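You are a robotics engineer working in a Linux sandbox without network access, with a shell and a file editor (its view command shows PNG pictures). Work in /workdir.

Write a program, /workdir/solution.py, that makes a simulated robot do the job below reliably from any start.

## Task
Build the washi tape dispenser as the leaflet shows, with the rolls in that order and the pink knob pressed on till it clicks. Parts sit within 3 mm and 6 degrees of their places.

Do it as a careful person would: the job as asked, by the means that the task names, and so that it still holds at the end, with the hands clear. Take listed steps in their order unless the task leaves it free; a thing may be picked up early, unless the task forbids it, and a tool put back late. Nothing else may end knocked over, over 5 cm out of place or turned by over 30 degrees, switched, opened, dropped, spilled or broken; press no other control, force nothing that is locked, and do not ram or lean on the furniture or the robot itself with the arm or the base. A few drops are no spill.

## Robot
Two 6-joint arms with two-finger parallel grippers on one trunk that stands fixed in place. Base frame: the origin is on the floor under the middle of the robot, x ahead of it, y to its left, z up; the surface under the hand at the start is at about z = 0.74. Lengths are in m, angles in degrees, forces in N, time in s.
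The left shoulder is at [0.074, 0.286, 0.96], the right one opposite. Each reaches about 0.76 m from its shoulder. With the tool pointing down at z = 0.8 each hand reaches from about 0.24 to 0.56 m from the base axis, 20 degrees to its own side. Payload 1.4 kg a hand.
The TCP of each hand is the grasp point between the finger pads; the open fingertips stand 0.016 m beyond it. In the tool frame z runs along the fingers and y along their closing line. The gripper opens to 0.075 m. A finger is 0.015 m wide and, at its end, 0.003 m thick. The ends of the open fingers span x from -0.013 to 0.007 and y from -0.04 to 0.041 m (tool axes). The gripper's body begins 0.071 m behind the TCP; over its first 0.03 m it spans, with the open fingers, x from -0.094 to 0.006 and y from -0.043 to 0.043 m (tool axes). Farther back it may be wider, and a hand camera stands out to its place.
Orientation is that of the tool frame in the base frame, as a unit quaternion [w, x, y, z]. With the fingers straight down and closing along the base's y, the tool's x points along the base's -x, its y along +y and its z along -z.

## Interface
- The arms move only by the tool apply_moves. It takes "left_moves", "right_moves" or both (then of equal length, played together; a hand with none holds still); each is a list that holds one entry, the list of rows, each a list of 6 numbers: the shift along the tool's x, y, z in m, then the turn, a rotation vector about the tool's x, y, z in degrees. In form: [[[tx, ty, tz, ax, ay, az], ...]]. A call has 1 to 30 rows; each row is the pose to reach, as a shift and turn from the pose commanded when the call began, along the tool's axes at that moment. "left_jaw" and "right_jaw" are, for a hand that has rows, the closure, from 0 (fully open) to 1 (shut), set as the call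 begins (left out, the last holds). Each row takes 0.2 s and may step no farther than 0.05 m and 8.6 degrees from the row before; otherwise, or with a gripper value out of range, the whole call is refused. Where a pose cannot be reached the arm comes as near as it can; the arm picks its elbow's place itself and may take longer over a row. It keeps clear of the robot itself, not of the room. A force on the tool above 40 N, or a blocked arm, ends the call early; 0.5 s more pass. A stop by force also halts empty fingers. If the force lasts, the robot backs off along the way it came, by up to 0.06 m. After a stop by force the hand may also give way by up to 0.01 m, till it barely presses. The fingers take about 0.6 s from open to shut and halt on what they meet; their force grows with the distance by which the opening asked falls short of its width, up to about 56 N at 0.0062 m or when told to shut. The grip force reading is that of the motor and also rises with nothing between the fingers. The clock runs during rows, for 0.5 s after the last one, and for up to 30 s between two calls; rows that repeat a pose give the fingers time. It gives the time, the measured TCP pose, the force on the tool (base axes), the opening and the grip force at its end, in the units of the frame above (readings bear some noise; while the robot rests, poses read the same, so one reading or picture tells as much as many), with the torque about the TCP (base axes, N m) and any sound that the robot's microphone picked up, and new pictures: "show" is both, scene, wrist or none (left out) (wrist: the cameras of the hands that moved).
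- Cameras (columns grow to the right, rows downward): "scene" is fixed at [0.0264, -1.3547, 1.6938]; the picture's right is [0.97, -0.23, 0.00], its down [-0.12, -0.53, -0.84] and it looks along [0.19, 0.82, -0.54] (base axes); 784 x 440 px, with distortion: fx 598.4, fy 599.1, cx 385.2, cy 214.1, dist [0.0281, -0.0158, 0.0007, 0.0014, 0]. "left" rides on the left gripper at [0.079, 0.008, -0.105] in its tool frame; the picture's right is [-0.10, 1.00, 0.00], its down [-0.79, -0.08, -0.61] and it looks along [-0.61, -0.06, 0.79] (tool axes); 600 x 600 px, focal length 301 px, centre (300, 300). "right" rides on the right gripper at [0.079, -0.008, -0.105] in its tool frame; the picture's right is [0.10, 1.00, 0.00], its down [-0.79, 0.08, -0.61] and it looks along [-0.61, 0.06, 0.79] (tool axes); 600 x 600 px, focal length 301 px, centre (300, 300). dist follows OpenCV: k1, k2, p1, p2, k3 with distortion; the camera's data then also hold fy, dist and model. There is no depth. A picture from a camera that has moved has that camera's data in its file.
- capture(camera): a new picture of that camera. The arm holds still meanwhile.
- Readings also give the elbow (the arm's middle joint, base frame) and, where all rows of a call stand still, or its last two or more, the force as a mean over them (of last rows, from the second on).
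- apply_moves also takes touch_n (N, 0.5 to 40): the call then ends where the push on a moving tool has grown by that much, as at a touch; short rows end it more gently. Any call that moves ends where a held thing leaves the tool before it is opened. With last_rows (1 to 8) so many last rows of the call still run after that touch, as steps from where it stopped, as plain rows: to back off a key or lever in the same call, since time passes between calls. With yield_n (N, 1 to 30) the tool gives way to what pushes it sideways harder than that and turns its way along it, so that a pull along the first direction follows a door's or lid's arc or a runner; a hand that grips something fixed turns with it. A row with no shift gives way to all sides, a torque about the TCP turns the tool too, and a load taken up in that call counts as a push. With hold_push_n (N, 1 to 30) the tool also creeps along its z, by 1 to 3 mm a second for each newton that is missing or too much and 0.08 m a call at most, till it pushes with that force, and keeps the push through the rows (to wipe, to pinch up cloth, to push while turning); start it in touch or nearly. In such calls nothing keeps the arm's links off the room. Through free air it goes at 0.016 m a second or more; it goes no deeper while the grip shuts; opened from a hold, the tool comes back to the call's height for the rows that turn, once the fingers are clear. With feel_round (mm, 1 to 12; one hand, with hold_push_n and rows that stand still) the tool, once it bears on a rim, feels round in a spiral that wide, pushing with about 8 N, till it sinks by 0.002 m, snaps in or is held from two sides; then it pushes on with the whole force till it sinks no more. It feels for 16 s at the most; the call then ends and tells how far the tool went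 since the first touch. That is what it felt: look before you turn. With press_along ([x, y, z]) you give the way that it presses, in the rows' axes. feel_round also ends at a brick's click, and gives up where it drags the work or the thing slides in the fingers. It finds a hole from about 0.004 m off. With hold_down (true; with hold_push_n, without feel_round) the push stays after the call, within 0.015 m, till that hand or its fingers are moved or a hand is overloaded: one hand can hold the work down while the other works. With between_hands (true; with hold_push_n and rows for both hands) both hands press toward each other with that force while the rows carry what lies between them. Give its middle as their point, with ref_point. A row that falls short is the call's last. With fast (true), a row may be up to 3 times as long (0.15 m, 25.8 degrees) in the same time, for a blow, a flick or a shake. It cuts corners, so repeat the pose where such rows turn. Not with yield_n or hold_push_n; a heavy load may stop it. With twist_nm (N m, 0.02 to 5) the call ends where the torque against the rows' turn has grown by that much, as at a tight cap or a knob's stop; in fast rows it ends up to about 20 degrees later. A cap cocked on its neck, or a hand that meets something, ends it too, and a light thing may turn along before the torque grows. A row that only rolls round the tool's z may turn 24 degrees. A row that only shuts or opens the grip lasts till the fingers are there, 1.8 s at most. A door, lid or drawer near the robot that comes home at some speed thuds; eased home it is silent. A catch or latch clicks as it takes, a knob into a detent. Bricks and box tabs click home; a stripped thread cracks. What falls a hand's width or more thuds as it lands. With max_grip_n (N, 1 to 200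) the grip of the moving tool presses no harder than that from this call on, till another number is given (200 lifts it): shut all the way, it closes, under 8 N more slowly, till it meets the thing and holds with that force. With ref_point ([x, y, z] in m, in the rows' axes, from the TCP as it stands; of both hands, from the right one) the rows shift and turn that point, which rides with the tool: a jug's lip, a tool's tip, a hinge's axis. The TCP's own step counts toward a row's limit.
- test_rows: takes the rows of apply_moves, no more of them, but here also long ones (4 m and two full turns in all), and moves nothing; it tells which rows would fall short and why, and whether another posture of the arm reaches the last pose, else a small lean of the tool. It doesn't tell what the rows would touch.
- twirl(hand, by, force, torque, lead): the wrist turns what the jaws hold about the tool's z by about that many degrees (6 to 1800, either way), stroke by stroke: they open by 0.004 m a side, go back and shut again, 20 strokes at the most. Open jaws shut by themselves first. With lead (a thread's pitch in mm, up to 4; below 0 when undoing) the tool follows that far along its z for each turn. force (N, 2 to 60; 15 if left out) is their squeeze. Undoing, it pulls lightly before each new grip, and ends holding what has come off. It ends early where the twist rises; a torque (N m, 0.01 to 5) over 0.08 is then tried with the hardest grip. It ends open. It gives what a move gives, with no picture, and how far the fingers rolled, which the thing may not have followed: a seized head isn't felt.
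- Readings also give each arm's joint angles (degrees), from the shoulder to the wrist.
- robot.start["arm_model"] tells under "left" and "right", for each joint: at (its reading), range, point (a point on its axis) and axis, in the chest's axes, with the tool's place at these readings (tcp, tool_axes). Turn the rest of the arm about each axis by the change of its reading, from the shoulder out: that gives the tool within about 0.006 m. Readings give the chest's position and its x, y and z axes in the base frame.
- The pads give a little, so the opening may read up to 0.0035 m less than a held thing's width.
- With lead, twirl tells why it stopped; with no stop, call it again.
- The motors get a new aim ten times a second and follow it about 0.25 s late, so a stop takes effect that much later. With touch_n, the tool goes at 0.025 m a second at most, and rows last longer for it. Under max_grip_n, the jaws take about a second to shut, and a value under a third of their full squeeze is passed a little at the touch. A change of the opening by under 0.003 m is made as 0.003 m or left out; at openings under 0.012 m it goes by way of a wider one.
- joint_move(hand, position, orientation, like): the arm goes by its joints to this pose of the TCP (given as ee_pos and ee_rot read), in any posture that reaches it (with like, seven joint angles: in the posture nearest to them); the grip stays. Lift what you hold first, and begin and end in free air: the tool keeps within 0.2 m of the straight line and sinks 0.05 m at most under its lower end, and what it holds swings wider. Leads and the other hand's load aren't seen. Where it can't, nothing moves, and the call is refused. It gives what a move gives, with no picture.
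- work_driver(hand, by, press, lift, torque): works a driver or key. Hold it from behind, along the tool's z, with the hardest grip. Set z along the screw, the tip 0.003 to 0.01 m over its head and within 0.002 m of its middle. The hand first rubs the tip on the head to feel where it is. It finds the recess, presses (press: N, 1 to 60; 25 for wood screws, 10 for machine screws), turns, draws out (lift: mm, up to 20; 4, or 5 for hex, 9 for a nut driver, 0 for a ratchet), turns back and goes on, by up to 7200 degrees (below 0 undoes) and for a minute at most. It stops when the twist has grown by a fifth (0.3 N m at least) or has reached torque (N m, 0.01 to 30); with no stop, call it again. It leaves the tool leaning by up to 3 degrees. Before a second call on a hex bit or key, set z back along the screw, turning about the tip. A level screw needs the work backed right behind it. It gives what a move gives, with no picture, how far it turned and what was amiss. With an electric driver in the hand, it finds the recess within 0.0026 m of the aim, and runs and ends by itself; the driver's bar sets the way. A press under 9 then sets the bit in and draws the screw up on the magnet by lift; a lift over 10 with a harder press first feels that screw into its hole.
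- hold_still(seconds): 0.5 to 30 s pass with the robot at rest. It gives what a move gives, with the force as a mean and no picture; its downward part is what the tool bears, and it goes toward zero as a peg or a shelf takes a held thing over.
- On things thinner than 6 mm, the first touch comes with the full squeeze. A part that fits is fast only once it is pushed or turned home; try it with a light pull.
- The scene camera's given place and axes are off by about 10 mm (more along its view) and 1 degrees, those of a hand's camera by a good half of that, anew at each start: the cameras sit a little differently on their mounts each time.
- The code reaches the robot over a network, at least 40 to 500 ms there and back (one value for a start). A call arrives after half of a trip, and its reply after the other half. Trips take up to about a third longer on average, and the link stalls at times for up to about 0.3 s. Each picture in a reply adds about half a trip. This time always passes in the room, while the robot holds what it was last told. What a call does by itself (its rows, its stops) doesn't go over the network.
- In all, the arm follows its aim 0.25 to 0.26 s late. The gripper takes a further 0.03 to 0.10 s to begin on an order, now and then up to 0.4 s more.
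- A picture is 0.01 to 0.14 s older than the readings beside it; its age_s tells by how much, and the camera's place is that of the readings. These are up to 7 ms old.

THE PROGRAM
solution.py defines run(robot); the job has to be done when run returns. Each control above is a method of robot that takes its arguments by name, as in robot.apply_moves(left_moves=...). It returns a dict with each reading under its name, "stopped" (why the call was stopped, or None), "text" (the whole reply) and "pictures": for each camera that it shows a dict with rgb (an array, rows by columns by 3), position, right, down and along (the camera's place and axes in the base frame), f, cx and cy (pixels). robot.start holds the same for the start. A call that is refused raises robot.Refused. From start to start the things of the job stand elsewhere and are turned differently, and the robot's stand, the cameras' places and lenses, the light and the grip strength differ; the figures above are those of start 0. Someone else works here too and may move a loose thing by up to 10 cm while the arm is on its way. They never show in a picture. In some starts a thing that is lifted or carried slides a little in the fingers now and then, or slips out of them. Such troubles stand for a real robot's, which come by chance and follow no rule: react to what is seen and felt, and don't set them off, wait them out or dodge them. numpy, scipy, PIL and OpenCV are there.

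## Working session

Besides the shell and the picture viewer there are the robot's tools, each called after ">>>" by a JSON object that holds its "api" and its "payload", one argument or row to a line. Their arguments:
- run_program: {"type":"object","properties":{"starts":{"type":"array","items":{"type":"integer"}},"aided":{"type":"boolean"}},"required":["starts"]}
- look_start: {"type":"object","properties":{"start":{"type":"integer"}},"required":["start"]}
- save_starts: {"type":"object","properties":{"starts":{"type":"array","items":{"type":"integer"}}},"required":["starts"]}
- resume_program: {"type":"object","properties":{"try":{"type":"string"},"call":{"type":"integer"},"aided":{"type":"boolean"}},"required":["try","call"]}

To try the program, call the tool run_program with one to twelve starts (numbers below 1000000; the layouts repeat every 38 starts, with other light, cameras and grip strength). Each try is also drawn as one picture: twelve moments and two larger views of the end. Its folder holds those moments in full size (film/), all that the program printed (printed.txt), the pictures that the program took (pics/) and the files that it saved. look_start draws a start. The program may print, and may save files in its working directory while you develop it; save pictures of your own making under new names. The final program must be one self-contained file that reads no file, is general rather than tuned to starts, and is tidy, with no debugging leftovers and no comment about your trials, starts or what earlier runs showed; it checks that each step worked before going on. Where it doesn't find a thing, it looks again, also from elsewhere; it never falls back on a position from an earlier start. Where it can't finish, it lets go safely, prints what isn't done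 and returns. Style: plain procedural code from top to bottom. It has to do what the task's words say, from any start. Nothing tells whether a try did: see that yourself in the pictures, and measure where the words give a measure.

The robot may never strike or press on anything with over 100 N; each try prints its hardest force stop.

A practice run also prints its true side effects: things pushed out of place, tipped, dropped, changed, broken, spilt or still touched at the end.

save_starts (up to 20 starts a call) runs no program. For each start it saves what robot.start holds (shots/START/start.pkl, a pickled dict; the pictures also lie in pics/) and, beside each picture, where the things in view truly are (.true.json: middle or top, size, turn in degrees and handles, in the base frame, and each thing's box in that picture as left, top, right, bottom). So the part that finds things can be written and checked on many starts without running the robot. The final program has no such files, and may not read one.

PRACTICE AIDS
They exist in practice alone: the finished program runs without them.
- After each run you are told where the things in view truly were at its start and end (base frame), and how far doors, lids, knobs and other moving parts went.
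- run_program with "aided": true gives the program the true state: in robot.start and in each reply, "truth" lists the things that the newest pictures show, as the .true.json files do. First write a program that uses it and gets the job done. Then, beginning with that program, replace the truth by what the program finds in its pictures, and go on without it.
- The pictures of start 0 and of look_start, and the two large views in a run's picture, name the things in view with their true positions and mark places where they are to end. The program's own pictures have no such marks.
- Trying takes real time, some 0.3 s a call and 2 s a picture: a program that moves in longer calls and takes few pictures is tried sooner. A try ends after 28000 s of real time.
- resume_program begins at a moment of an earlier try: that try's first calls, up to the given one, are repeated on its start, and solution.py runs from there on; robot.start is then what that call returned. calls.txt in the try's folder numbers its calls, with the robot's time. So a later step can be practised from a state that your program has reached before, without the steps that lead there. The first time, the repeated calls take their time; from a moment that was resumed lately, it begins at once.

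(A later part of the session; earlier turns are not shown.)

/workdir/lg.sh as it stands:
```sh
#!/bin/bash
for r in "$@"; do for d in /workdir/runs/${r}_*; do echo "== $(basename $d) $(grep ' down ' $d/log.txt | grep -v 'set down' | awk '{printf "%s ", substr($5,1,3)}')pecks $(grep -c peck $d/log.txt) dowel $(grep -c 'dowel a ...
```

>>> {"api": "run_program", "payload": {
  "starts": [71006,82000,82003,82004,82008,82011,82015,82019,82022,82028,82030,82033]
}}

```text
start 71006: the program ran to its end; ended at 804 s after 388 calls; force stops 0; side effects: none; picture: runs/068_start71006/film.png
truly, at the start (base frame, m): dispenser cheek middle [0.34, 0.2, 0.773], turned -90.0 degrees; dispenser cheek middle [0.34, -0.14, 0.773], turned -90.0 degrees; patterned roll middle [0.538, -0.121, 0.753], turned -107.0 degrees; patterned roll middle [0.349, 0.328, 0.753], turned 115.0 degrees; patterned roll middle [0.428, -0.31, 0.753], turned 112.0 degrees; patterned roll middle [0.581, 0.157, 0.753], turned -101.0 degrees; patterned roll middle [0.36, -0.198, 0.753], turned -17.0 degrees; patterned roll middle [0.269, 0.185, 0.753], turned 42.0 degrees; dowel middle [0.313, 0.031, 0.767], turned 0.0 degrees; tear bar middle [0.4, 0.112, 0.762], turned 93.0 degrees; end knob middle [0.302, -0.287, 0.755], turned -107.0 degrees; taping board middle [0.43, 0.03, 0.751], turned -90.0 degrees; dispenser base middle [0.476, 0.03, 0.76], turned -90.0 degrees
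truly, at the end (base frame, m): dispenser cheek middle [0.491, 0.102, 0.777], turned -90.0 degrees; dispenser cheek middle [0.491, -0.043, 0.777], turned -90.0 degrees; patterned roll middle [0.491, 0.082, 0.784], turned -2.0 degrees; patterned roll middle [0.491, 0.061, 0.784], turned 179.0 degrees; patterned roll middle [0.49, 0.04, 0.784], turned -2.0 degrees; patterned roll middle [0.49, 0.019, 0.784], turned -1.0 degrees; patterned roll middle [0.491, -0.002, 0.784], turned 179.0 degrees; patterned roll middle [0.489, -0.023, 0.784], turned 179.0 degrees; dowel middle [0.492, 0.033, 0.784], turned 0.0 degrees; tear bar middle [0.443, 0.03, 0.766], turned 90.0 degrees; end knob middle [0.491, -0.059, 0.783], turned -1.0 degrees

start 82000: the program ran to its end; ended at 755 s after 366 calls; force stops 0; side effects: none; picture: runs/068_start82000/film.png
truly, at the start (base frame, m): dispenser cheek middle [0.44, 0.15, 0.773], turned -90.0 degrees; dispenser cheek middle [0.44, -0.19, 0.773], turned -90.0 degrees; patterned roll middle [0.607, -0.347, 0.753], turned 80.0 degrees; patterned roll middle [0.571, 0.299, 0.753], turned -73.0 degrees; patterned roll middle [0.488, -0.381, 0.753], turned -20.0 degrees; patterned roll middle [0.555, 0.125, 0.753], turned 36.0 degrees; patterned roll middle [0.353, -0.096, 0.751], turned 22.0 degrees; patterned roll middle [0.412, 0.197, 0.753], turned -171.0 degrees; dowel middle [0.413, -0.019, 0.767], turned 0.0 degrees; tear bar middle [0.542, -0.247, 0.762], turned 142.0 degrees; end knob middle [0.632, -0.174, 0.755], turned 124.0 degrees; taping board middle [0.53, -0.02, 0.751], turned -90.0 degrees; dispenser base middle [0.576, -0.02, 0.76], turned -90.0 degrees
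truly, at the end (base frame, m): dispenser cheek middle [0.591, 0.052, 0.777], turned -90.0 degrees; dispenser cheek middle [0.59, -0.093, 0.777], turned -90.0 degrees; patterned roll middle [0.59, 0.032, 0.784], turned -1.0 degrees; patterned roll middle [0.591, 0.011, 0.784], turned -1.0 degrees; patterned roll middle [0.59, -0.01, 0.784], turned -1.0 degrees; patterned roll middle [0.591, -0.031, 0.784], turned 179.0 degrees; patterned roll middle [0.589, -0.052, 0.784], turned -2.0 degrees; patterned roll middle [0.589, -0.072, 0.784], turned 0.0 degrees; dowel middle [0.591, -0.017, 0.783], turned 0.0 degrees; tear bar middle [0.543, -0.02, 0.766], turned -90.0 degrees; end knob middle [0.591, -0.109, 0.783], turned 0.0 degrees

start 82003: the program ran to its end; ended at 1000 s after 391 calls; force stops 0; side effects: none; picture: runs/068_start82003/film.png
truly, at the start (base frame, m): dispenser cheek middle [0.39, 0.15, 0.773], turned -90.0 degrees; dispenser cheek middle [0.39, -0.19, 0.773], turned -90.0 degrees; patterned roll middle [0.548, -0.317, 0.753], turned 101.0 degrees; patterned roll middle [0.596, 0.165, 0.753], turned 41.0 degrees; patterned roll middle [0.339, -0.288, 0.753], turned -178.0 degrees; patterned roll middle [0.347, 0.289, 0.753], turned 73.0 degrees; patterned roll middle [0.552, -0.172, 0.753], turned 17.0 degrees; patterned roll middle [0.431, 0.214, 0.753], turned -106.0 degrees; dowel middle [0.363, -0.019, 0.767], turned 0.0 degrees; tear bar middle [0.638, -0.076, 0.762], turned -108.0 degrees; end knob middle [0.611, -0.276, 0.755], turned 33.0 degrees; taping board middle [0.48, -0.02, 0.751], turned -90.0 degrees; dispenser base middle [0.526, -0.02, 0.76], turned -90.0 degrees
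truly, at the end (base frame, m): dispenser cheek middle [0.541, 0.053, 0.777], turned -90.0 degrees; dispenser cheek middle [0.54, -0.093, 0.777], turned -90.0 degrees; patterned roll middle [0.54, 0.032, 0.785], turned -1.0 degrees; patterned roll middle [0.539, 0.012, 0.784], turned 178.0 degrees; patterned roll middle [0.541, -0.01, 0.784], turned -1.0 degrees; patterned roll middle [0.541, -0.031, 0.784], turned 179.0 degrees; patterned roll middle [0.54, -0.052, 0.784], turned -1.0 degrees; patterned roll middle [0.541, -0.072, 0.785], turned -1.0 degrees; dowel middle [0.54, -0.015, 0.784], turned 0.0 degrees; tear bar middle [0.493, -0.02, 0.766], turned -90.0 degrees; end knob middle [0.54, -0.107, 0.783], turned 0.0 degrees

start 82004: the program ran to its end; ended at 935 s after 442 calls; force stops 0; side effects: none; picture: runs/068_start82004/film.png
truly, at the start (base frame, m): dispenser cheek middle [0.29, 0.2, 0.773], turned -90.0 degrees; dispenser cheek middle [0.29, -0.14, 0.773], turned -90.0 degrees; patterned roll middle [0.322, -0.294, 0.753], turned 170.0 degrees; patterned roll middle [0.538, 0.149, 0.753], turned 106.0 degrees; patterned roll middle [0.514, -0.215, 0.753], turned -54.0 degrees; patterned roll middle [0.483, 0.283, 0.753], turned -63.0 degrees; patterned roll middle [0.497, -0.133, 0.753], turned -130.0 degrees; patterned roll middle [0.325, 0.295, 0.753], turned 110.0 degrees; dowel middle [0.263, 0.031, 0.767], turned 0.0 degrees; tear bar middle [0.382, 0.202, 0.762], turned 88.0 degrees; end knob middle [0.208, 0.025, 0.753], turned 154.0 degrees; taping board middle [0.38, 0.03, 0.751], turned -90.0 degrees; dispenser base middle [0.426, 0.03, 0.76], turned -90.0 degrees; tape dispenser leaflet middle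 [0.699, -0.06, 0.873], turned -86.0 degrees
truly, at the end (base frame, m): dispenser cheek middle [0.44, 0.103, 0.777], turned -90.0 degrees; dispenser cheek middle [0.44, -0.043, 0.777], turned -90.0 degrees; patterned roll middle [0.44, 0.082, 0.784], turned -1.0 degrees; patterned roll middle [0.44, 0.061, 0.784], turned -1.0 degrees; patterned roll middle [0.441, 0.041, 0.784], turned -179.0 degrees; patterned roll middle [0.441, 0.019, 0.784], turned 178.0 degrees; patterned roll middle [0.441, -0.001, 0.784], turned 179.0 degrees; patterned roll middle [0.44, -0.023, 0.784], turned -2.0 degrees; dowel middle [0.441, 0.034, 0.784], turned 0.0 degrees; tear bar middle [0.393, 0.03, 0.766], turned 90.0 degrees; end knob middle [0.44, -0.057, 0.784], turned 0.0 degrees

start 82008: the program ran to its end; ended at 961 s after 452 calls; force stops 0; side effects: none; picture: runs/068_start82008/film.png
truly, at the start (base frame, m): dispenser cheek middle [0.44, 0.1, 0.773], turned -90.0 degrees; dispenser cheek middle [0.44, -0.24, 0.773], turned -90.0 degrees; patterned roll middle [0.516, -0.343, 0.753], turned -116.0 degrees; patterned roll middle [0.408, 0.255, 0.753], turned -117.0 degrees; patterned roll middle [0.634, -0.395, 0.753], turned 175.0 degrees; patterned roll middle [0.636, 0.288, 0.753], turned -84.0 degrees; patterned roll middle [0.674, -0.057, 0.753], turned 143.0 degrees; patterned roll middle [0.37, 0.134, 0.753], turned -158.0 degrees; dowel middle [0.413, -0.069, 0.767], turned 0.0 degrees; tear bar middle [0.373, -0.319, 0.762], turned 51.0 degrees; end knob middle [0.366, -0.083, 0.755], turned -178.0 degrees; taping board middle [0.53, -0.07, 0.751], turned -90.0 degrees; dispenser base middle [0.576, -0.07, 0.76], turned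 -90.0 degrees
truly, at the end (base frame, m): dispenser cheek middle [0.591, 0.002, 0.777], turned -90.0 degrees; dispenser cheek middle [0.591, -0.144, 0.777], turned -90.0 degrees; patterned roll middle [0.591, -0.019, 0.785], turned -179.0 degrees; patterned roll middle [0.591, -0.039, 0.785], turned -180.0 degrees; patterned roll middle [0.59, -0.06, 0.784], turned 0.0 degrees; patterned roll middle [0.591, -0.081, 0.785], turned -1.0 degrees; patterned roll middle [0.591, -0.103, 0.784], turned 178.0 degrees; patterned roll middle [0.59, -0.124, 0.784], turned 179.0 degrees; dowel middle [0.59, -0.067, 0.783], turned 0.0 degrees; tear bar middle [0.544, -0.071, 0.766], turned 90.0 degrees; end knob middle [0.59, -0.158, 0.783], turned 0.0 degrees

start 82011: the program ran to its end; ended at 987 s after 382 calls; force stops 0; side effects: none; picture: runs/068_start82011/film.png
truly, at the start (base frame, m): dispenser cheek middle [0.39, 0.1, 0.773], turned -90.0 degrees; dispenser cheek middle [0.39, -0.24, 0.773], turned -90.0 degrees; patterned roll middle [0.372, -0.403, 0.753], turned -40.0 degrees; patterned roll middle [0.442, 0.281, 0.753], turned 93.0 degrees; patterned roll middle [0.559, -0.408, 0.753], turned -22.0 degrees; patterned roll middle [0.567, 0.089, 0.753], turned 48.0 degrees; patterned roll middle [0.638, -0.24, 0.753], turned -29.0 degrees; patterned roll middle [0.573, 0.164, 0.753], turned 177.0 degrees; dowel middle [0.363, -0.069, 0.767], turned 0.0 degrees; tear bar middle [0.281, -0.192, 0.748], turned -109.0 degrees; end knob middle [0.57, -0.239, 0.755], turned 57.0 degrees; taping board middle [0.48, -0.07, 0.751], turned -90.0 degrees; dispenser base middle [0.526, -0.07, 0.76], turned -90.0 degrees
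truly, at the end (base frame, m): dispenser cheek middle [0.54, 0.003, 0.777], turned -90.0 degrees; dispenser cheek middle [0.54, -0.143, 0.777], turned -90.0 degrees; patterned roll middle [0.54, -0.017, 0.784], turned 178.0 degrees; patterned roll middle [0.541, -0.038, 0.784], turned 179.0 degrees; patterned roll middle [0.54, -0.06, 0.784], turned -1.0 degrees; patterned roll middle [0.539, -0.08, 0.784], turned 178.0 degrees; patterned roll middle [0.539, -0.102, 0.784], turned 0.0 degrees; patterned roll middle [0.54, -0.123, 0.784], turned 0.0 degrees; dowel middle [0.539, -0.065, 0.784], turned 0.0 degrees; tear bar middle [0.493, -0.07, 0.766], turned -90.0 degrees; end knob middle [0.539, -0.157, 0.783], turned 0.0 degrees

start 82015: the program ran to its end; ended at 902 s after 425 calls; force stops 0; side effects: none; picture: runs/068_start82015/film.png
truly, at the start (base frame, m): dispenser cheek middle [0.34, 0.25, 0.773], turned -90.0 degrees; dispenser cheek middle [0.34, -0.09, 0.773], turned -90.0 degrees; patterned roll middle [0.256, -0.103, 0.752], turned 117.0 degrees; patterned roll middle [0.428, 0.306, 0.753], turned 179.0 degrees; patterned roll middle [0.321, -0.263, 0.753], turned -30.0 degrees; patterned roll middle [0.252, 0.272, 0.751], turned -100.0 degrees; patterned roll middle [0.571, -0.199, 0.753], turned 87.0 degrees; patterned roll middle [0.567, 0.166, 0.753], turned 3.0 degrees; dowel middle [0.313, 0.081, 0.767], turned 0.0 degrees; tear bar middle [0.377, 0.14, 0.762], turned 113.0 degrees; end knob middle [0.471, -0.235, 0.755], turned 83.0 degrees; taping board middle [0.43, 0.08, 0.751], turned -90.0 degrees
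truly, at the end (base frame, m): dispenser cheek middle [0.49, 0.153, 0.777], turned -90.0 degrees; dispenser cheek middle [0.491, 0.008, 0.777], turned -90.0 degrees; patterned roll middle [0.491, 0.132, 0.784], turned 180.0 degrees; patterned roll middle [0.49, 0.111, 0.784], turned 179.0 degrees; patterned roll middle [0.49, 0.09, 0.784], turned 179.0 degrees; patterned roll middle [0.491, 0.07, 0.784], turned 179.0 degrees; patterned roll middle [0.491, 0.049, 0.784], turned 0.0 degrees; patterned roll middle [0.491, 0.028, 0.784], turned 1.0 degrees; dowel middle [0.49, 0.085, 0.784], turned -180.0 degrees; tear bar middle [0.443, 0.08, 0.766], turned 90.0 degrees; end knob middle [0.49, -0.007, 0.783], turned 0.0 degrees

start 82019: the program ran to its end; ended at 1164 s after 640 calls; force stops 0; side effects: none; picture: runs/068_start82019/film.png
truly, at the start (base frame, m): dispenser cheek middle [0.34, 0.25, 0.773], turned -90.0 degrees; dispenser cheek middle [0.34, -0.09, 0.773], turned -90.0 degrees; patterned roll middle [0.494, -0.249, 0.753], turned 105.0 degrees; patterned roll middle [0.386, 0.445, 0.753], turned -147.0 degrees; patterned roll middle [0.387, -0.239, 0.753], turned -87.0 degrees; patterned roll middle [0.421, 0.309, 0.753], turned 108.0 degrees; patterned roll middle [0.55, -0.103, 0.753], turned 136.0 degrees; patterned roll middle [0.377, 0.126, 0.753], turned -71.0 degrees; dowel middle [0.313, 0.081, 0.767], turned 0.0 degrees; tear bar middle [0.391, -0.047, 0.762], turned 178.0 degrees; end knob middle [0.256, 0.004, 0.753], turned -114.0 degrees; taping board middle [0.43, 0.08, 0.751], turned -90.0 degrees; dispenser base middle [0.476, 0.08, 0.76], turned -90.0 degrees; tape dispenser leaflet middle [0.73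, 0.152, 0.873], turned -85.0 degrees
truly, at the end (base frame, m): dispenser cheek middle [0.49, 0.153, 0.777], turned -90.0 degrees; dispenser cheek middle [0.49, 0.007, 0.777], turned -90.0 degrees; patterned roll middle [0.491, 0.132, 0.784], turned -180.0 degrees; patterned roll middle [0.49, 0.111, 0.785], turned -2.0 degrees; patterned roll middle [0.489, 0.09, 0.784], turned 179.0 degrees; patterned roll middle [0.49, 0.069, 0.784], turned 180.0 degrees; patterned roll middle [0.491, 0.049, 0.784], turned 0.0 degrees; patterned roll middle [0.875, -0.082, 0.763], turned -179.0 degrees; dowel middle [0.313, 0.081, 0.767], turned 0.0 degrees; tear bar middle [0.391, -0.047, 0.762], turned 178.0 degrees; end knob middle [0.256, 0.004, 0.753], turned -113.0 degrees
Stopped, as the purple is not in sight. Not in place: purple, dowel, knob, bar

start 82022: the program ran to its end; ended at 900 s after 429 calls; force stops 0; side effects: none; picture: runs/068_start82022/film.png
truly, at the start (base frame, m): dispenser cheek middle [0.34, 0.25, 0.773], turned -90.0 degrees; dispenser cheek middle [0.34, -0.09, 0.773], turned -90.0 degrees; patterned roll middle [0.589, -0.138, 0.753], turned -2.0 degrees; patterned roll middle [0.58, 0.38, 0.753], turned -106.0 degrees; patterned roll middle [0.477, -0.249, 0.753], turned -151.0 degrees; patterned roll middle [0.565, 0.125, 0.753], turned -169.0 degrees; patterned roll middle [0.361, -0.25, 0.753], turned 87.0 degrees; patterned roll middle [0.3, 0.302, 0.753], turned -99.0 degrees; dowel middle [0.313, 0.081, 0.767], turned 0.0 degrees; tear bar middle [0.404, 0.303, 0.762], turned 93.0 degrees; end knob middle [0.261, -0.183, 0.754], turned 48.0 degrees; taping board middle [0.43, 0.08, 0.751], turned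 -90.0 degrees; dispenser base middle [0.476, 0.08, 0.76], turned -90.0 degrees
truly, at the end (base frame, m): dispenser cheek middle [0.492, 0.152, 0.777], turned -90.0 degrees; dispenser cheek middle [0.491, 0.007, 0.777], turned -91.0 degrees; patterned roll middle [0.493, 0.132, 0.784], turned 0.0 degrees; patterned roll middle [0.492, 0.111, 0.784], turned 178.0 degrees; patterned roll middle [0.491, 0.09, 0.784], turned -1.0 degrees; patterned roll middle [0.491, 0.068, 0.785], turned -1.0 degrees; patterned roll middle [0.49, 0.048, 0.784], turned -1.0 degrees; patterned roll middle [0.49, 0.027, 0.785], turned -1.0 degrees; dowel middle [0.491, 0.084, 0.784], turned 179.0 degrees; tear bar middle [0.444, 0.08, 0.766], turned 89.0 degrees; end knob middle [0.49, -0.007, 0.783], turned -1.0 degrees

start 82028: the program ran to its end; ended at 908 s after 420 calls; force stops 0; side effects: none; picture: runs/068_start82028/film.png
truly, at the start (base frame, m): dispenser cheek middle [0.44, 0.3, 0.773], turned -90.0 degrees; dispenser cheek middle [0.44, -0.04, 0.773], turned -90.0 degrees; patterned roll middle [0.687, -0.037, 0.753], turned 107.0 degrees; patterned roll middle [0.452, 0.45, 0.753], turned 133.0 degrees; patterned roll middle [0.514, -0.2, 0.753], turned -86.0 degrees; patterned roll middle [0.656, 0.407, 0.753], turned 46.0 degrees; patterned roll middle [0.664, -0.136, 0.753], turned 128.0 degrees; patterned roll middle [0.69, 0.33, 0.753], turned -97.0 degrees; dowel middle [0.413, 0.131, 0.767], turned 0.0 degrees; tear bar middle [0.456, 0.08, 0.762], turned 88.0 degrees; end knob middle [0.377, -0.095, 0.755], turned -178.0 degrees; taping board middle [0.53, 0.13, 0.751], turned -90.0 degrees; dispenser base middle [0.576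, 0.13, 0.76], turned -90.0 degrees
truly, at the end (base frame, m): dispenser cheek middle [0.591, 0.202, 0.777], turned -90.0 degrees; dispenser cheek middle [0.591, 0.057, 0.777], turned -90.0 degrees; patterned roll middle [0.592, 0.183, 0.784], turned -1.0 degrees; patterned roll middle [0.59, 0.162, 0.784], turned -1.0 degrees; patterned roll middle [0.592, 0.14, 0.784], turned 0.0 degrees; patterned roll middle [0.591, 0.119, 0.784], turned 178.0 degrees; patterned roll middle [0.591, 0.099, 0.784], turned 0.0 degrees; patterned roll middle [0.591, 0.077, 0.784], turned 1.0 degrees; dowel middle [0.59, 0.133, 0.784], turned 0.0 degrees; tear bar middle [0.544, 0.13, 0.766], turned 90.0 degrees; end knob middle [0.59, 0.041, 0.783], turned 0.0 degrees

start 82030: the program ran to its end; ended at 843 s after 394 calls; force stops 0; side effects: none; picture: runs/068_start82030/film.png
truly, at the start (base frame, m): dispenser cheek middle [0.39, 0.3, 0.773], turned -90.0 degrees; dispenser cheek middle [0.39, -0.04, 0.773], turned -90.0 degrees; patterned roll middle [0.478, -0.091, 0.753], turned -157.0 degrees; patterned roll middle [0.465, 0.371, 0.753], turned 116.0 degrees; patterned roll middle [0.634, -0.117, 0.753], turned 47.0 degrees; patterned roll middle [0.43, 0.236, 0.753], turned 87.0 degrees; patterned roll middle [0.618, -0.017, 0.753], turned -26.0 degrees; patterned roll middle [0.559, 0.48, 0.753], turned 44.0 degrees; dowel middle [0.363, 0.131, 0.767], turned 0.0 degrees; tear bar middle [0.305, 0.158, 0.756], turned 88.0 degrees; end knob middle [0.375, -0.195, 0.755], turned 25.0 degrees; taping board middle [0.48, 0.13, 0.751], turned -90.0 degrees; dispenser base middle [0.526, 0.13, 0.76], turned -90.0 degrees
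truly, at the end (base frame, m): dispenser cheek middle [0.541, 0.202, 0.777], turned -90.0 degrees; dispenser cheek middle [0.541, 0.057, 0.777], turned -90.0 degrees; patterned roll middle [0.539, 0.183, 0.784], turned 0.0 degrees; patterned roll middle [0.54, 0.161, 0.784], turned 178.0 degrees; patterned roll middle [0.539, 0.141, 0.784], turned 0.0 degrees; patterned roll middle [0.54, 0.12, 0.784], turned 0.0 degrees; patterned roll middle [0.541, 0.099, 0.784], turned -180.0 degrees; patterned roll middle [0.541, 0.078, 0.784], turned 1.0 degrees; dowel middle [0.541, 0.133, 0.784], turned 0.0 degrees; tear bar middle [0.493, 0.129, 0.766], turned 90.0 degrees; end knob middle [0.542, 0.041, 0.783], turned -180.0 degrees; taping board middle [0.48, 0.13, 0.751], turned -90.0 degrees

start 82033: the program ran to its end; ended at 1003 s after 435 calls; force stops 0; side effects: none; picture: runs/068_start82033/film.png
truly, at the start (base frame, m): dispenser cheek middle [0.49, 0.15, 0.773], turned -90.0 degrees; dispenser cheek middle [0.49, -0.19, 0.773], turned -90.0 degrees; patterned roll middle [0.412, -0.317, 0.753], turned 129.0 degrees; patterned roll middle [0.466, 0.27, 0.753], turned 161.0 degrees; patterned roll middle [0.564, -0.228, 0.753], turned -139.0 degrees; patterned roll middle [0.735, 0.254, 0.753], turned -8.0 degrees; patterned roll middle [0.525, 0.075, 0.753], turned -116.0 degrees; patterned roll middle [0.616, 0.283, 0.753], turned 131.0 degrees; dowel middle [0.463, -0.019, 0.767], turned 0.0 degrees; tear bar middle [0.737, 0.083, 0.762], turned -71.0 degrees; end knob middle [0.547, -0.374, 0.755], turned 162.0 degrees; taping board middle [0.58, -0.02, 0.751], turned -90.0 degrees; dispenser base middle [0.626, -0.02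, 0.76], turned -90.0 degrees
truly, at the end (base frame, m): dispenser cheek middle [0.641, 0.053, 0.777], turned -90.0 degrees; dispenser cheek middle [0.64, -0.093, 0.777], turned -90.0 degrees; patterned roll middle [0.641, 0.032, 0.784], turned -1.0 degrees; patterned roll middle [0.642, 0.012, 0.784], turned 178.0 degrees; patterned roll middle [0.641, -0.009, 0.784], turned 180.0 degrees; patterned roll middle [0.64, -0.03, 0.784], turned 180.0 degrees; patterned roll middle [0.641, -0.051, 0.784], turned 178.0 degrees; patterned roll middle [0.641, -0.072, 0.784], turned 180.0 degrees; dowel middle [0.642, -0.017, 0.784], turned 0.0 degrees; tear bar middle [0.594, -0.02, 0.766], turned -90.0 degrees; end knob middle [0.641, -0.108, 0.783], turned 0.0 degrees
```

```bash
cd /workdir; N=6 ./lg.sh 068 | cut -c1-100; sed -n '/plan purple/,/FAILED/p' runs/068_start82019/log.txt | grep -v "\] base\|measure base" | sed 's/ [0-9]*s [0-9]*r//' | cut -c1-170 | head -24
```

```text
== 068_start71006 lef rig red ora yel gre blu pur bar pecks 1 dowel 8
[194] FAILED the green is not where it was
== 068_start82000 lef rig red ora yel gre blu pur bar pecks 1 dowel 8
== 068_start82003 lef rig red ora yel gre blu pur bar pecks 1 dowel 7
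[60] FAILED something lies where the bar was to be set down
== 068_start82004 lef lef lef rig red ora yel gre blu pur bar pecks 1 dowel 7
[194] FAILED the green is not where it was
[345] FAILED the fingers do not get round the knob
[356] FAILED the knob is not where it was
== 068_start82008 lef rig red ora yel gre blu blu pur bar pecks 1 dowel 19
[211] FAILED the fingers do not get round the green
[422] TEXT left ['heard: snap', 'stopped in row 8 (left hand): the arm was blocked; the commanded po
[423] TEXT right ['heard: snap', 'stopped in row 8 (left hand): the arm was blocked; the commanded p
== 068_start82011 lef rig red ora yel gre blu pur bar pecks 1 dowel 7
[337] TEXT left ['heard: snap', 'stopped in row 7 (left hand): the arm was blocked; the commanded po
[338] TEXT right ['heard: snap', 'stopped in row 7 (left hand): the arm was blocked; the commanded p
== 068_start82015 lef rig red ora yel gre blu pur bar pecks 1 dowel 7
[185] FAILED the fingers do not get round the green
[195] TEXT left ["left hand out of reach, approached as far as the arm can: row 6 (row 6: the arm wo
[196] FAILED out of reach
[221] FAILED the green slipped out of the fingers
[296] FAILED the purple slipped out of the fingers
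== 068_start82019 lef lef rig red ora ora yel gre blu pur pur pecks 0 dowel 0
[96] FAILED the red slipped out of the fingers
[308] FAILED the purple slipped out of the fingers
[338] FAILED the purple is not in sight
[360] FAILED the purple is out of reach
[375] FAILED the purple is out of reach
[392] FAILED the purple is not in sight
Stopped, as the purple is not in sight. Not in place: purple, dowel, knob, bar
== 068_start82022 lef rig red ora yel gre blu pur bar pecks 1 dowel 11
[212] FAILED the green slipped out of the fingers
== 068_start82028 lef rig red ora yel gre blu pur bar pecks 3 dowel 7
[277] FAILED the purple is not where it was
== 068_start82030 lef rig rig red ora yel gre blu pur bar pecks 1 dowel 8
== 068_start82033 lef rig red ora yel gre blu pur bar pecks 1 dowel 7
[215] FAILED the fingers missed the green
[259] FAILED the blue is not where it was
[403] TEXT left ['heard: snap', 'stopped in row 8 (left hand): the arm was blocked; the commanded po
[404] TEXT right ['heard: snap', 'stopped in row 8 (left hand): the arm was blocked; the commanded p
[263] plan purple right 7 0.49 5.57 [ 385.  -225.   768.5    0.     0.     0. ]
[266] VIEW 73 right
[266] measure purple 0.92 0.43 0.36 [-0.01 -0.17  0.  ] [ 2.49 -0.09  0.79]
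[269] at grasp [-0.26 -0.04 -0.43  0.1   0.08 -0.18]
[270] width 44.1 45.0
[275] VIEW 74 right
[275] grip purple 0.34 [ 0.43  0.41  0.17 -0.05 -2.01  0.06]
[275] grip wide purple 0.77 [-0.59 -0.1  -2.96 -0.05  0.68  0.06]
[276] set down [-1.63  0.22  1.79  0.26  0.61 -0.26]
[278] plan purple left 9 0.61 1.37 None
[283] still moving [-0.02  0.28 -0.58  0.46  0.1  -0.  ]
[284] VIEW 75 left
[284] measure purple 0.88 1.0 0.58 [-1.04  0.21 -0.09] [4.79 2.37 0.43]
[286] VIEW 76 left
[286] measure purple 0.82 1.0 0.53 [ 0.43 -0.01  0.63] [ 3.06 -1.32  1.17]
[287] at grasp [ 0.32  0.53  0.02 -0.01  0.06  0.15]
[288] width 14.8 15.0
[291] VIEW 77 left
[291] grip purple 0.55 [-0.31 -0.39 -0.03  0.47 -0.03  0.52]
[291] grip wide purple 0.55 [-0.25 -0.55 -1.31  0.26 -0.22  0.48]
[294] VIEW 78 left
[294] grip purple 0.62 [ 0.01 -0.51  0.03  0.26 -0.02  0.07]
[294] grip wide purple 0.53 [-0.29 -0.63 -0.44  0.28  0.01  0.04]
[296] VIEW 79 left
```

```bash
cd /workdir && awk -F'[][ ]' '$2>=296 && $2<=362' runs/068_start82019/log.txt | grep -v "\] base\|measure\|agreed purple . 0\.[0-4]\|agreed purple . 0 " | sed 's/ [0-9]*s [0-9]*r//; s/np.float64//g; s/array//g' | awk '/VIEW/{printf "v%s ",$3; next}{print}' | cut -c1-170 | head -22; grep -n "^29[6-9] \|^30[0-9] " runs/068_start82019/moves.txt | awk '{print $1,$2,"xyz",$21,$22,$23,"w",$24,"F",$15,$16,$17}'; python3 show.py 068_start82019 6 0.5 78r 79r 80r 81r 82r 83r 84r 85r 86r 87r 88r 89r
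```

```text
v79 [296] down purple 0.0 [11.85  0.56  8.39] [ 1.3 -0.1  4. ]
v80 [299] grip purple 0.53 [-0.18 -0.16 -0.16  1.5  -0.1  -0.04]
[299] grip wide purple 0.61 [ 0.03 -0.4  -1.74  1.24 -0.35  0.36]
v81 [302] grip purple 0.66 [ 0.16 -0.01  0.41  0.42 -0.14  0.94]
[302] grip wide purple 0.7 [ 1.72 -0.04  2.17  0.47 -2.34  0.87]
v82 [304] down purple 0.0 [7.84 0.07 7.91] [0.3 0.6 3.5]
v83 [307] grip purple 0.77 [ 0.    0.1  -0.1   0.55 -0.07  0.51]
[307] grip wide purple 0.75 [-0.38  0.15 -0.89  0.63 -1.08  0.51]
[308] FAILED the purple slipped out of the fingers
v84 v85 v86 [318] sightings purple [(0.74, ([845., -72., 763.]))]
[318] sightings purple [(0.92, ([819., -76., 779.])), (0.87, ([778., -83., 793.])), (0.78, ([846., -70., 770.])), (0.74, ([845., -72., 763.]))]
v87 v88 v89 [324] sightings purple [(0.78, ([846., -70., 770.])), (0.74, ([845., -72., 763.])), ((0.51), ([835., -73., 762.])), ((0.5), ([841., -67., 764.]))]
v90 v91 v92 [332] sightings purple [(0.88, ([849., -68., 763.]))]
[332] agreed purple 1 0.5 [852.17 -68.13 769.19   0.41   0.05   3.68]
[332] sightings purple [(0.99, ([814., -70., 779.])), (0.88, ([849., -68., 763.])), ((0.47), ([756., -72., 793.])), ((0.27), ([663., -79., 818.]))]
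[332] agreed purple 2 0.5 [852.17 -68.13 769.19   0.41   0.05   3.68]
v93 v94 v95 [338] sightings purple [(0.88, ([849., -68., 763.])), ((0.19), ([841., -70., 764.]))]
[338] FAILED the purple is not in sight
v96 v97 v98 [348] sightings purple [(0.76, ([852., -72., 763.]))]
[348] sightings purple [(0.86, ([808., -79., 783.])), (0.8, ([776., -83., 793.])), (0.78, ([777., -83., 793.])), (0.76, ([852., -72., 763.]))]
v99 v100 v101 [354] sightings purple [(0.76, ([852., -72., 763.])), (0.73, ([839., -71., 769.])), ((0.53), ([833., -73., 762.])), (0.48, ([843., -68., 764.]))]
v102 v103 v104 [360] agreed purple 0 0.79 [ 881.66  -68.3   763.66   18.21   -0.42 -177.9 ]
292:296 left xyz 496.3 35.22 819.97 w 14.6 F 1.3 -0.1 4.0
293:297 left xyz 485.37 36.71 838.42 w 14.4 F -2.8 1.8 -0.2
294:298 left xyz 397.49 -83.97 838.95 w 14.4 F -2.5 2.2 -1.0
295:299 left xyz 397.49 -84.07 839.15 w 14.4 F 0.7 0.4 0.5
296:300 left xyz 486.47 34.8 865.25 w 14.4 F 1.5 -0.4 0.5
297:301 left xyz 485.3 35.29 833.24 w 14.4 F 0.3 0.0 -0.1
298:302 left xyz 485.3 35.39 833.13 w 14.4 F 0.0 -0.5 -0.5
299:303 left xyz 493.25 35.63 817.99 w 14.6 F 1.1 -0.1 3.2
300:304 left xyz 493.52 36.06 817.89 w 14.6 F 0.3 0.6 3.5
301:305 left xyz 487.06 36.19 837.21 w 14.6 F -0.6 0.6 -1.5
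302:306 left xyz 394.88 -83.35 835.56 w 14.6 F 2.0 -0.9 0.8
303:307 left xyz 394.89 -83.25 835.55 w 14.6 F 1.3 -1.4 0.1
304:308 left xyz 420.11 -59.03 857.64 w 0.0 F 0.8 -1.0 0.9
```

View /workdir/v/m.jpg

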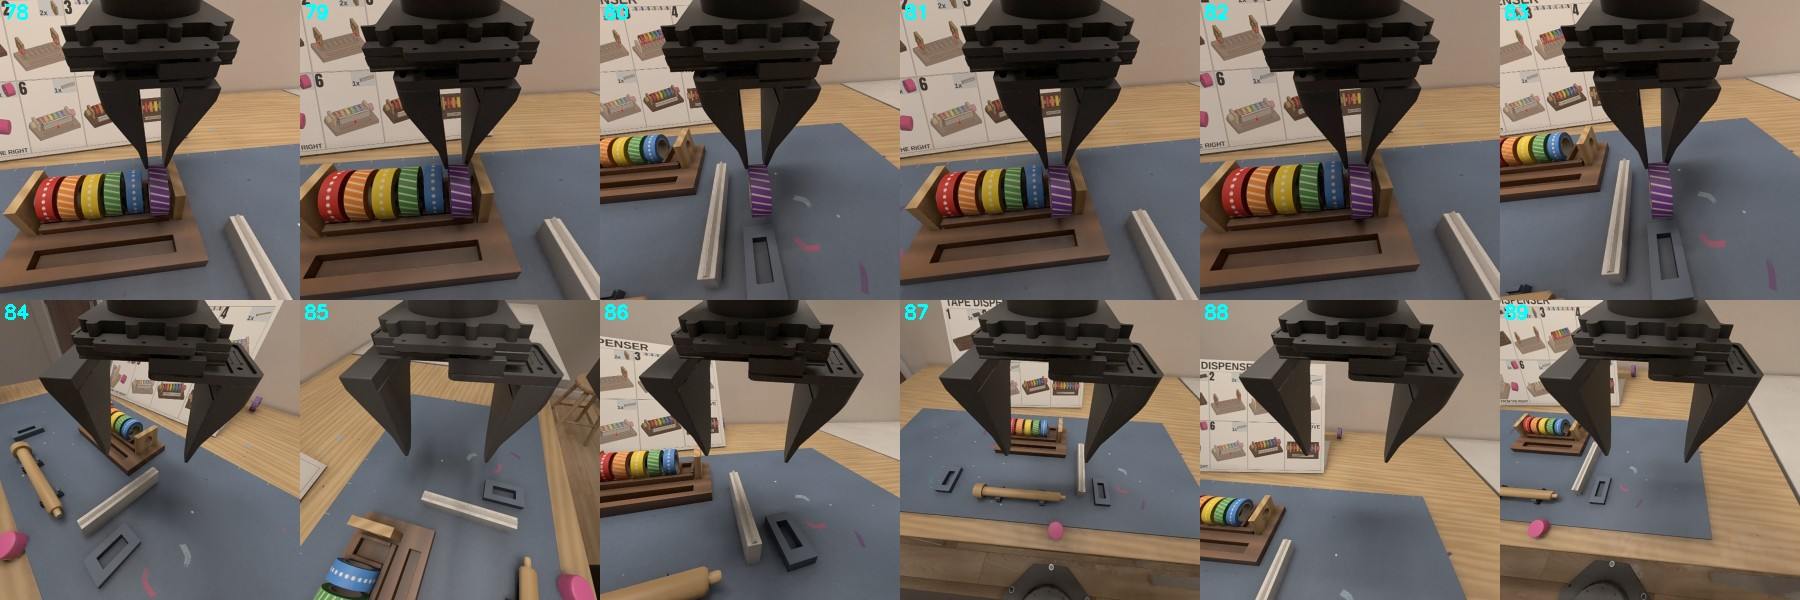

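```bash
cd /workdir && wc -l src/*.py && cat final.py && cat lg.sh
```

```text
  117 src/a_math.py
  137 src/b_shapes.py
  121 src/c_parts.py
  308 src/d_world.py
  252 src/e_vision.py
  237 src/f_survey.py
  189 src/g_plan.py
  620 src/h_hands.py
   39 src/z_debug.py
 2020 total
import glob,re,ast,subprocess
s=''.join(open(p).read() for p in sorted(glob.glob('/workdir/src/[a-y]_*.py')))
s=re.sub(r'return log_view\((.*)\)\n', r'return \1\n', s)
s=s.replace('return dump_state()','return')
s=s.replace('except (Failed, robot.Refused) as why:\n                log("FAILED", why)\n                continue','except (Failed, robot.Refused):\n                continue')
out=[l for l in s.split('\n') if not re.match(r'\s*(log|log_reply|log_fit|dump_state)\(', l) and 'arm["force"] =' not in l]
s='\n'.join(out)
assert not re.search(r'\b(log_\w+|dp|DBG|dump_state)\b|[^.\w]log\(', s)
ast.parse(s)
open('/workdir/solution.py','w').write(s)
# unused names
t=ast.parse(s)
top={n.name for n in t.body if isinstance(n,(ast.FunctionDef,ast.ClassDef))}|{x.id for n in t.body if isinstance(n,ast.Assign) for tt in n.targets for x in ast.walk(tt) if isinstance(x,ast.Name)}
used={x.id for x in ast.walk(t) if isinstance(x,ast.Name) and isinstance(x.ctx,ast.Load)}
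print('unused top', top-used-{'run'})
for f in [n for n in ast.walk(t) if isinstance(n,ast.FunctionDef)]:
    st={x.id for x in ast.walk(f) if isinstance(x,ast.Name) and isinstance(x.ctx,ast.Store)}|{a.arg for a in f.args.args}|{h.name for h in ast.walk(f) if isinstance(h,ast.ExceptHandler) and h.name}
    ld={x.id for x in ast.walk(f) if isinstance(x,ast.Name) and isinstance(x.ctx,ast.Load)}
    if st-ld-{'_'}: print(f.name, st-ld-{'_'})
print(len(s.split('\n')),'lines; longest',max(map(len,s.split('\n'))), 'over 140:', sum(len(l)>140 for l in s.split('\n')))
#!/bin/bash
for r in "$@"; do for d in /workdir/runs/${r}_*; do echo "== $(basename $d) $(grep ' down ' $d/log.txt | grep -v 'set down' | awk '{printf "%s ", substr($5,1,3)}')pecks $(grep -c peck $d/log.txt) dowel $(grep -c 'dowel at' $d/log.txt)"; grep "FAILED\|GAVE\|TEXT" $d/log.txt | grep -v "heard: snap'\]\|left the tool" | sed 's/ [0-9]*s [0-9]*r//' | cut -c1-110 | head -${N:-8};  cat $d/printed.txt | tail -5; done; done
```

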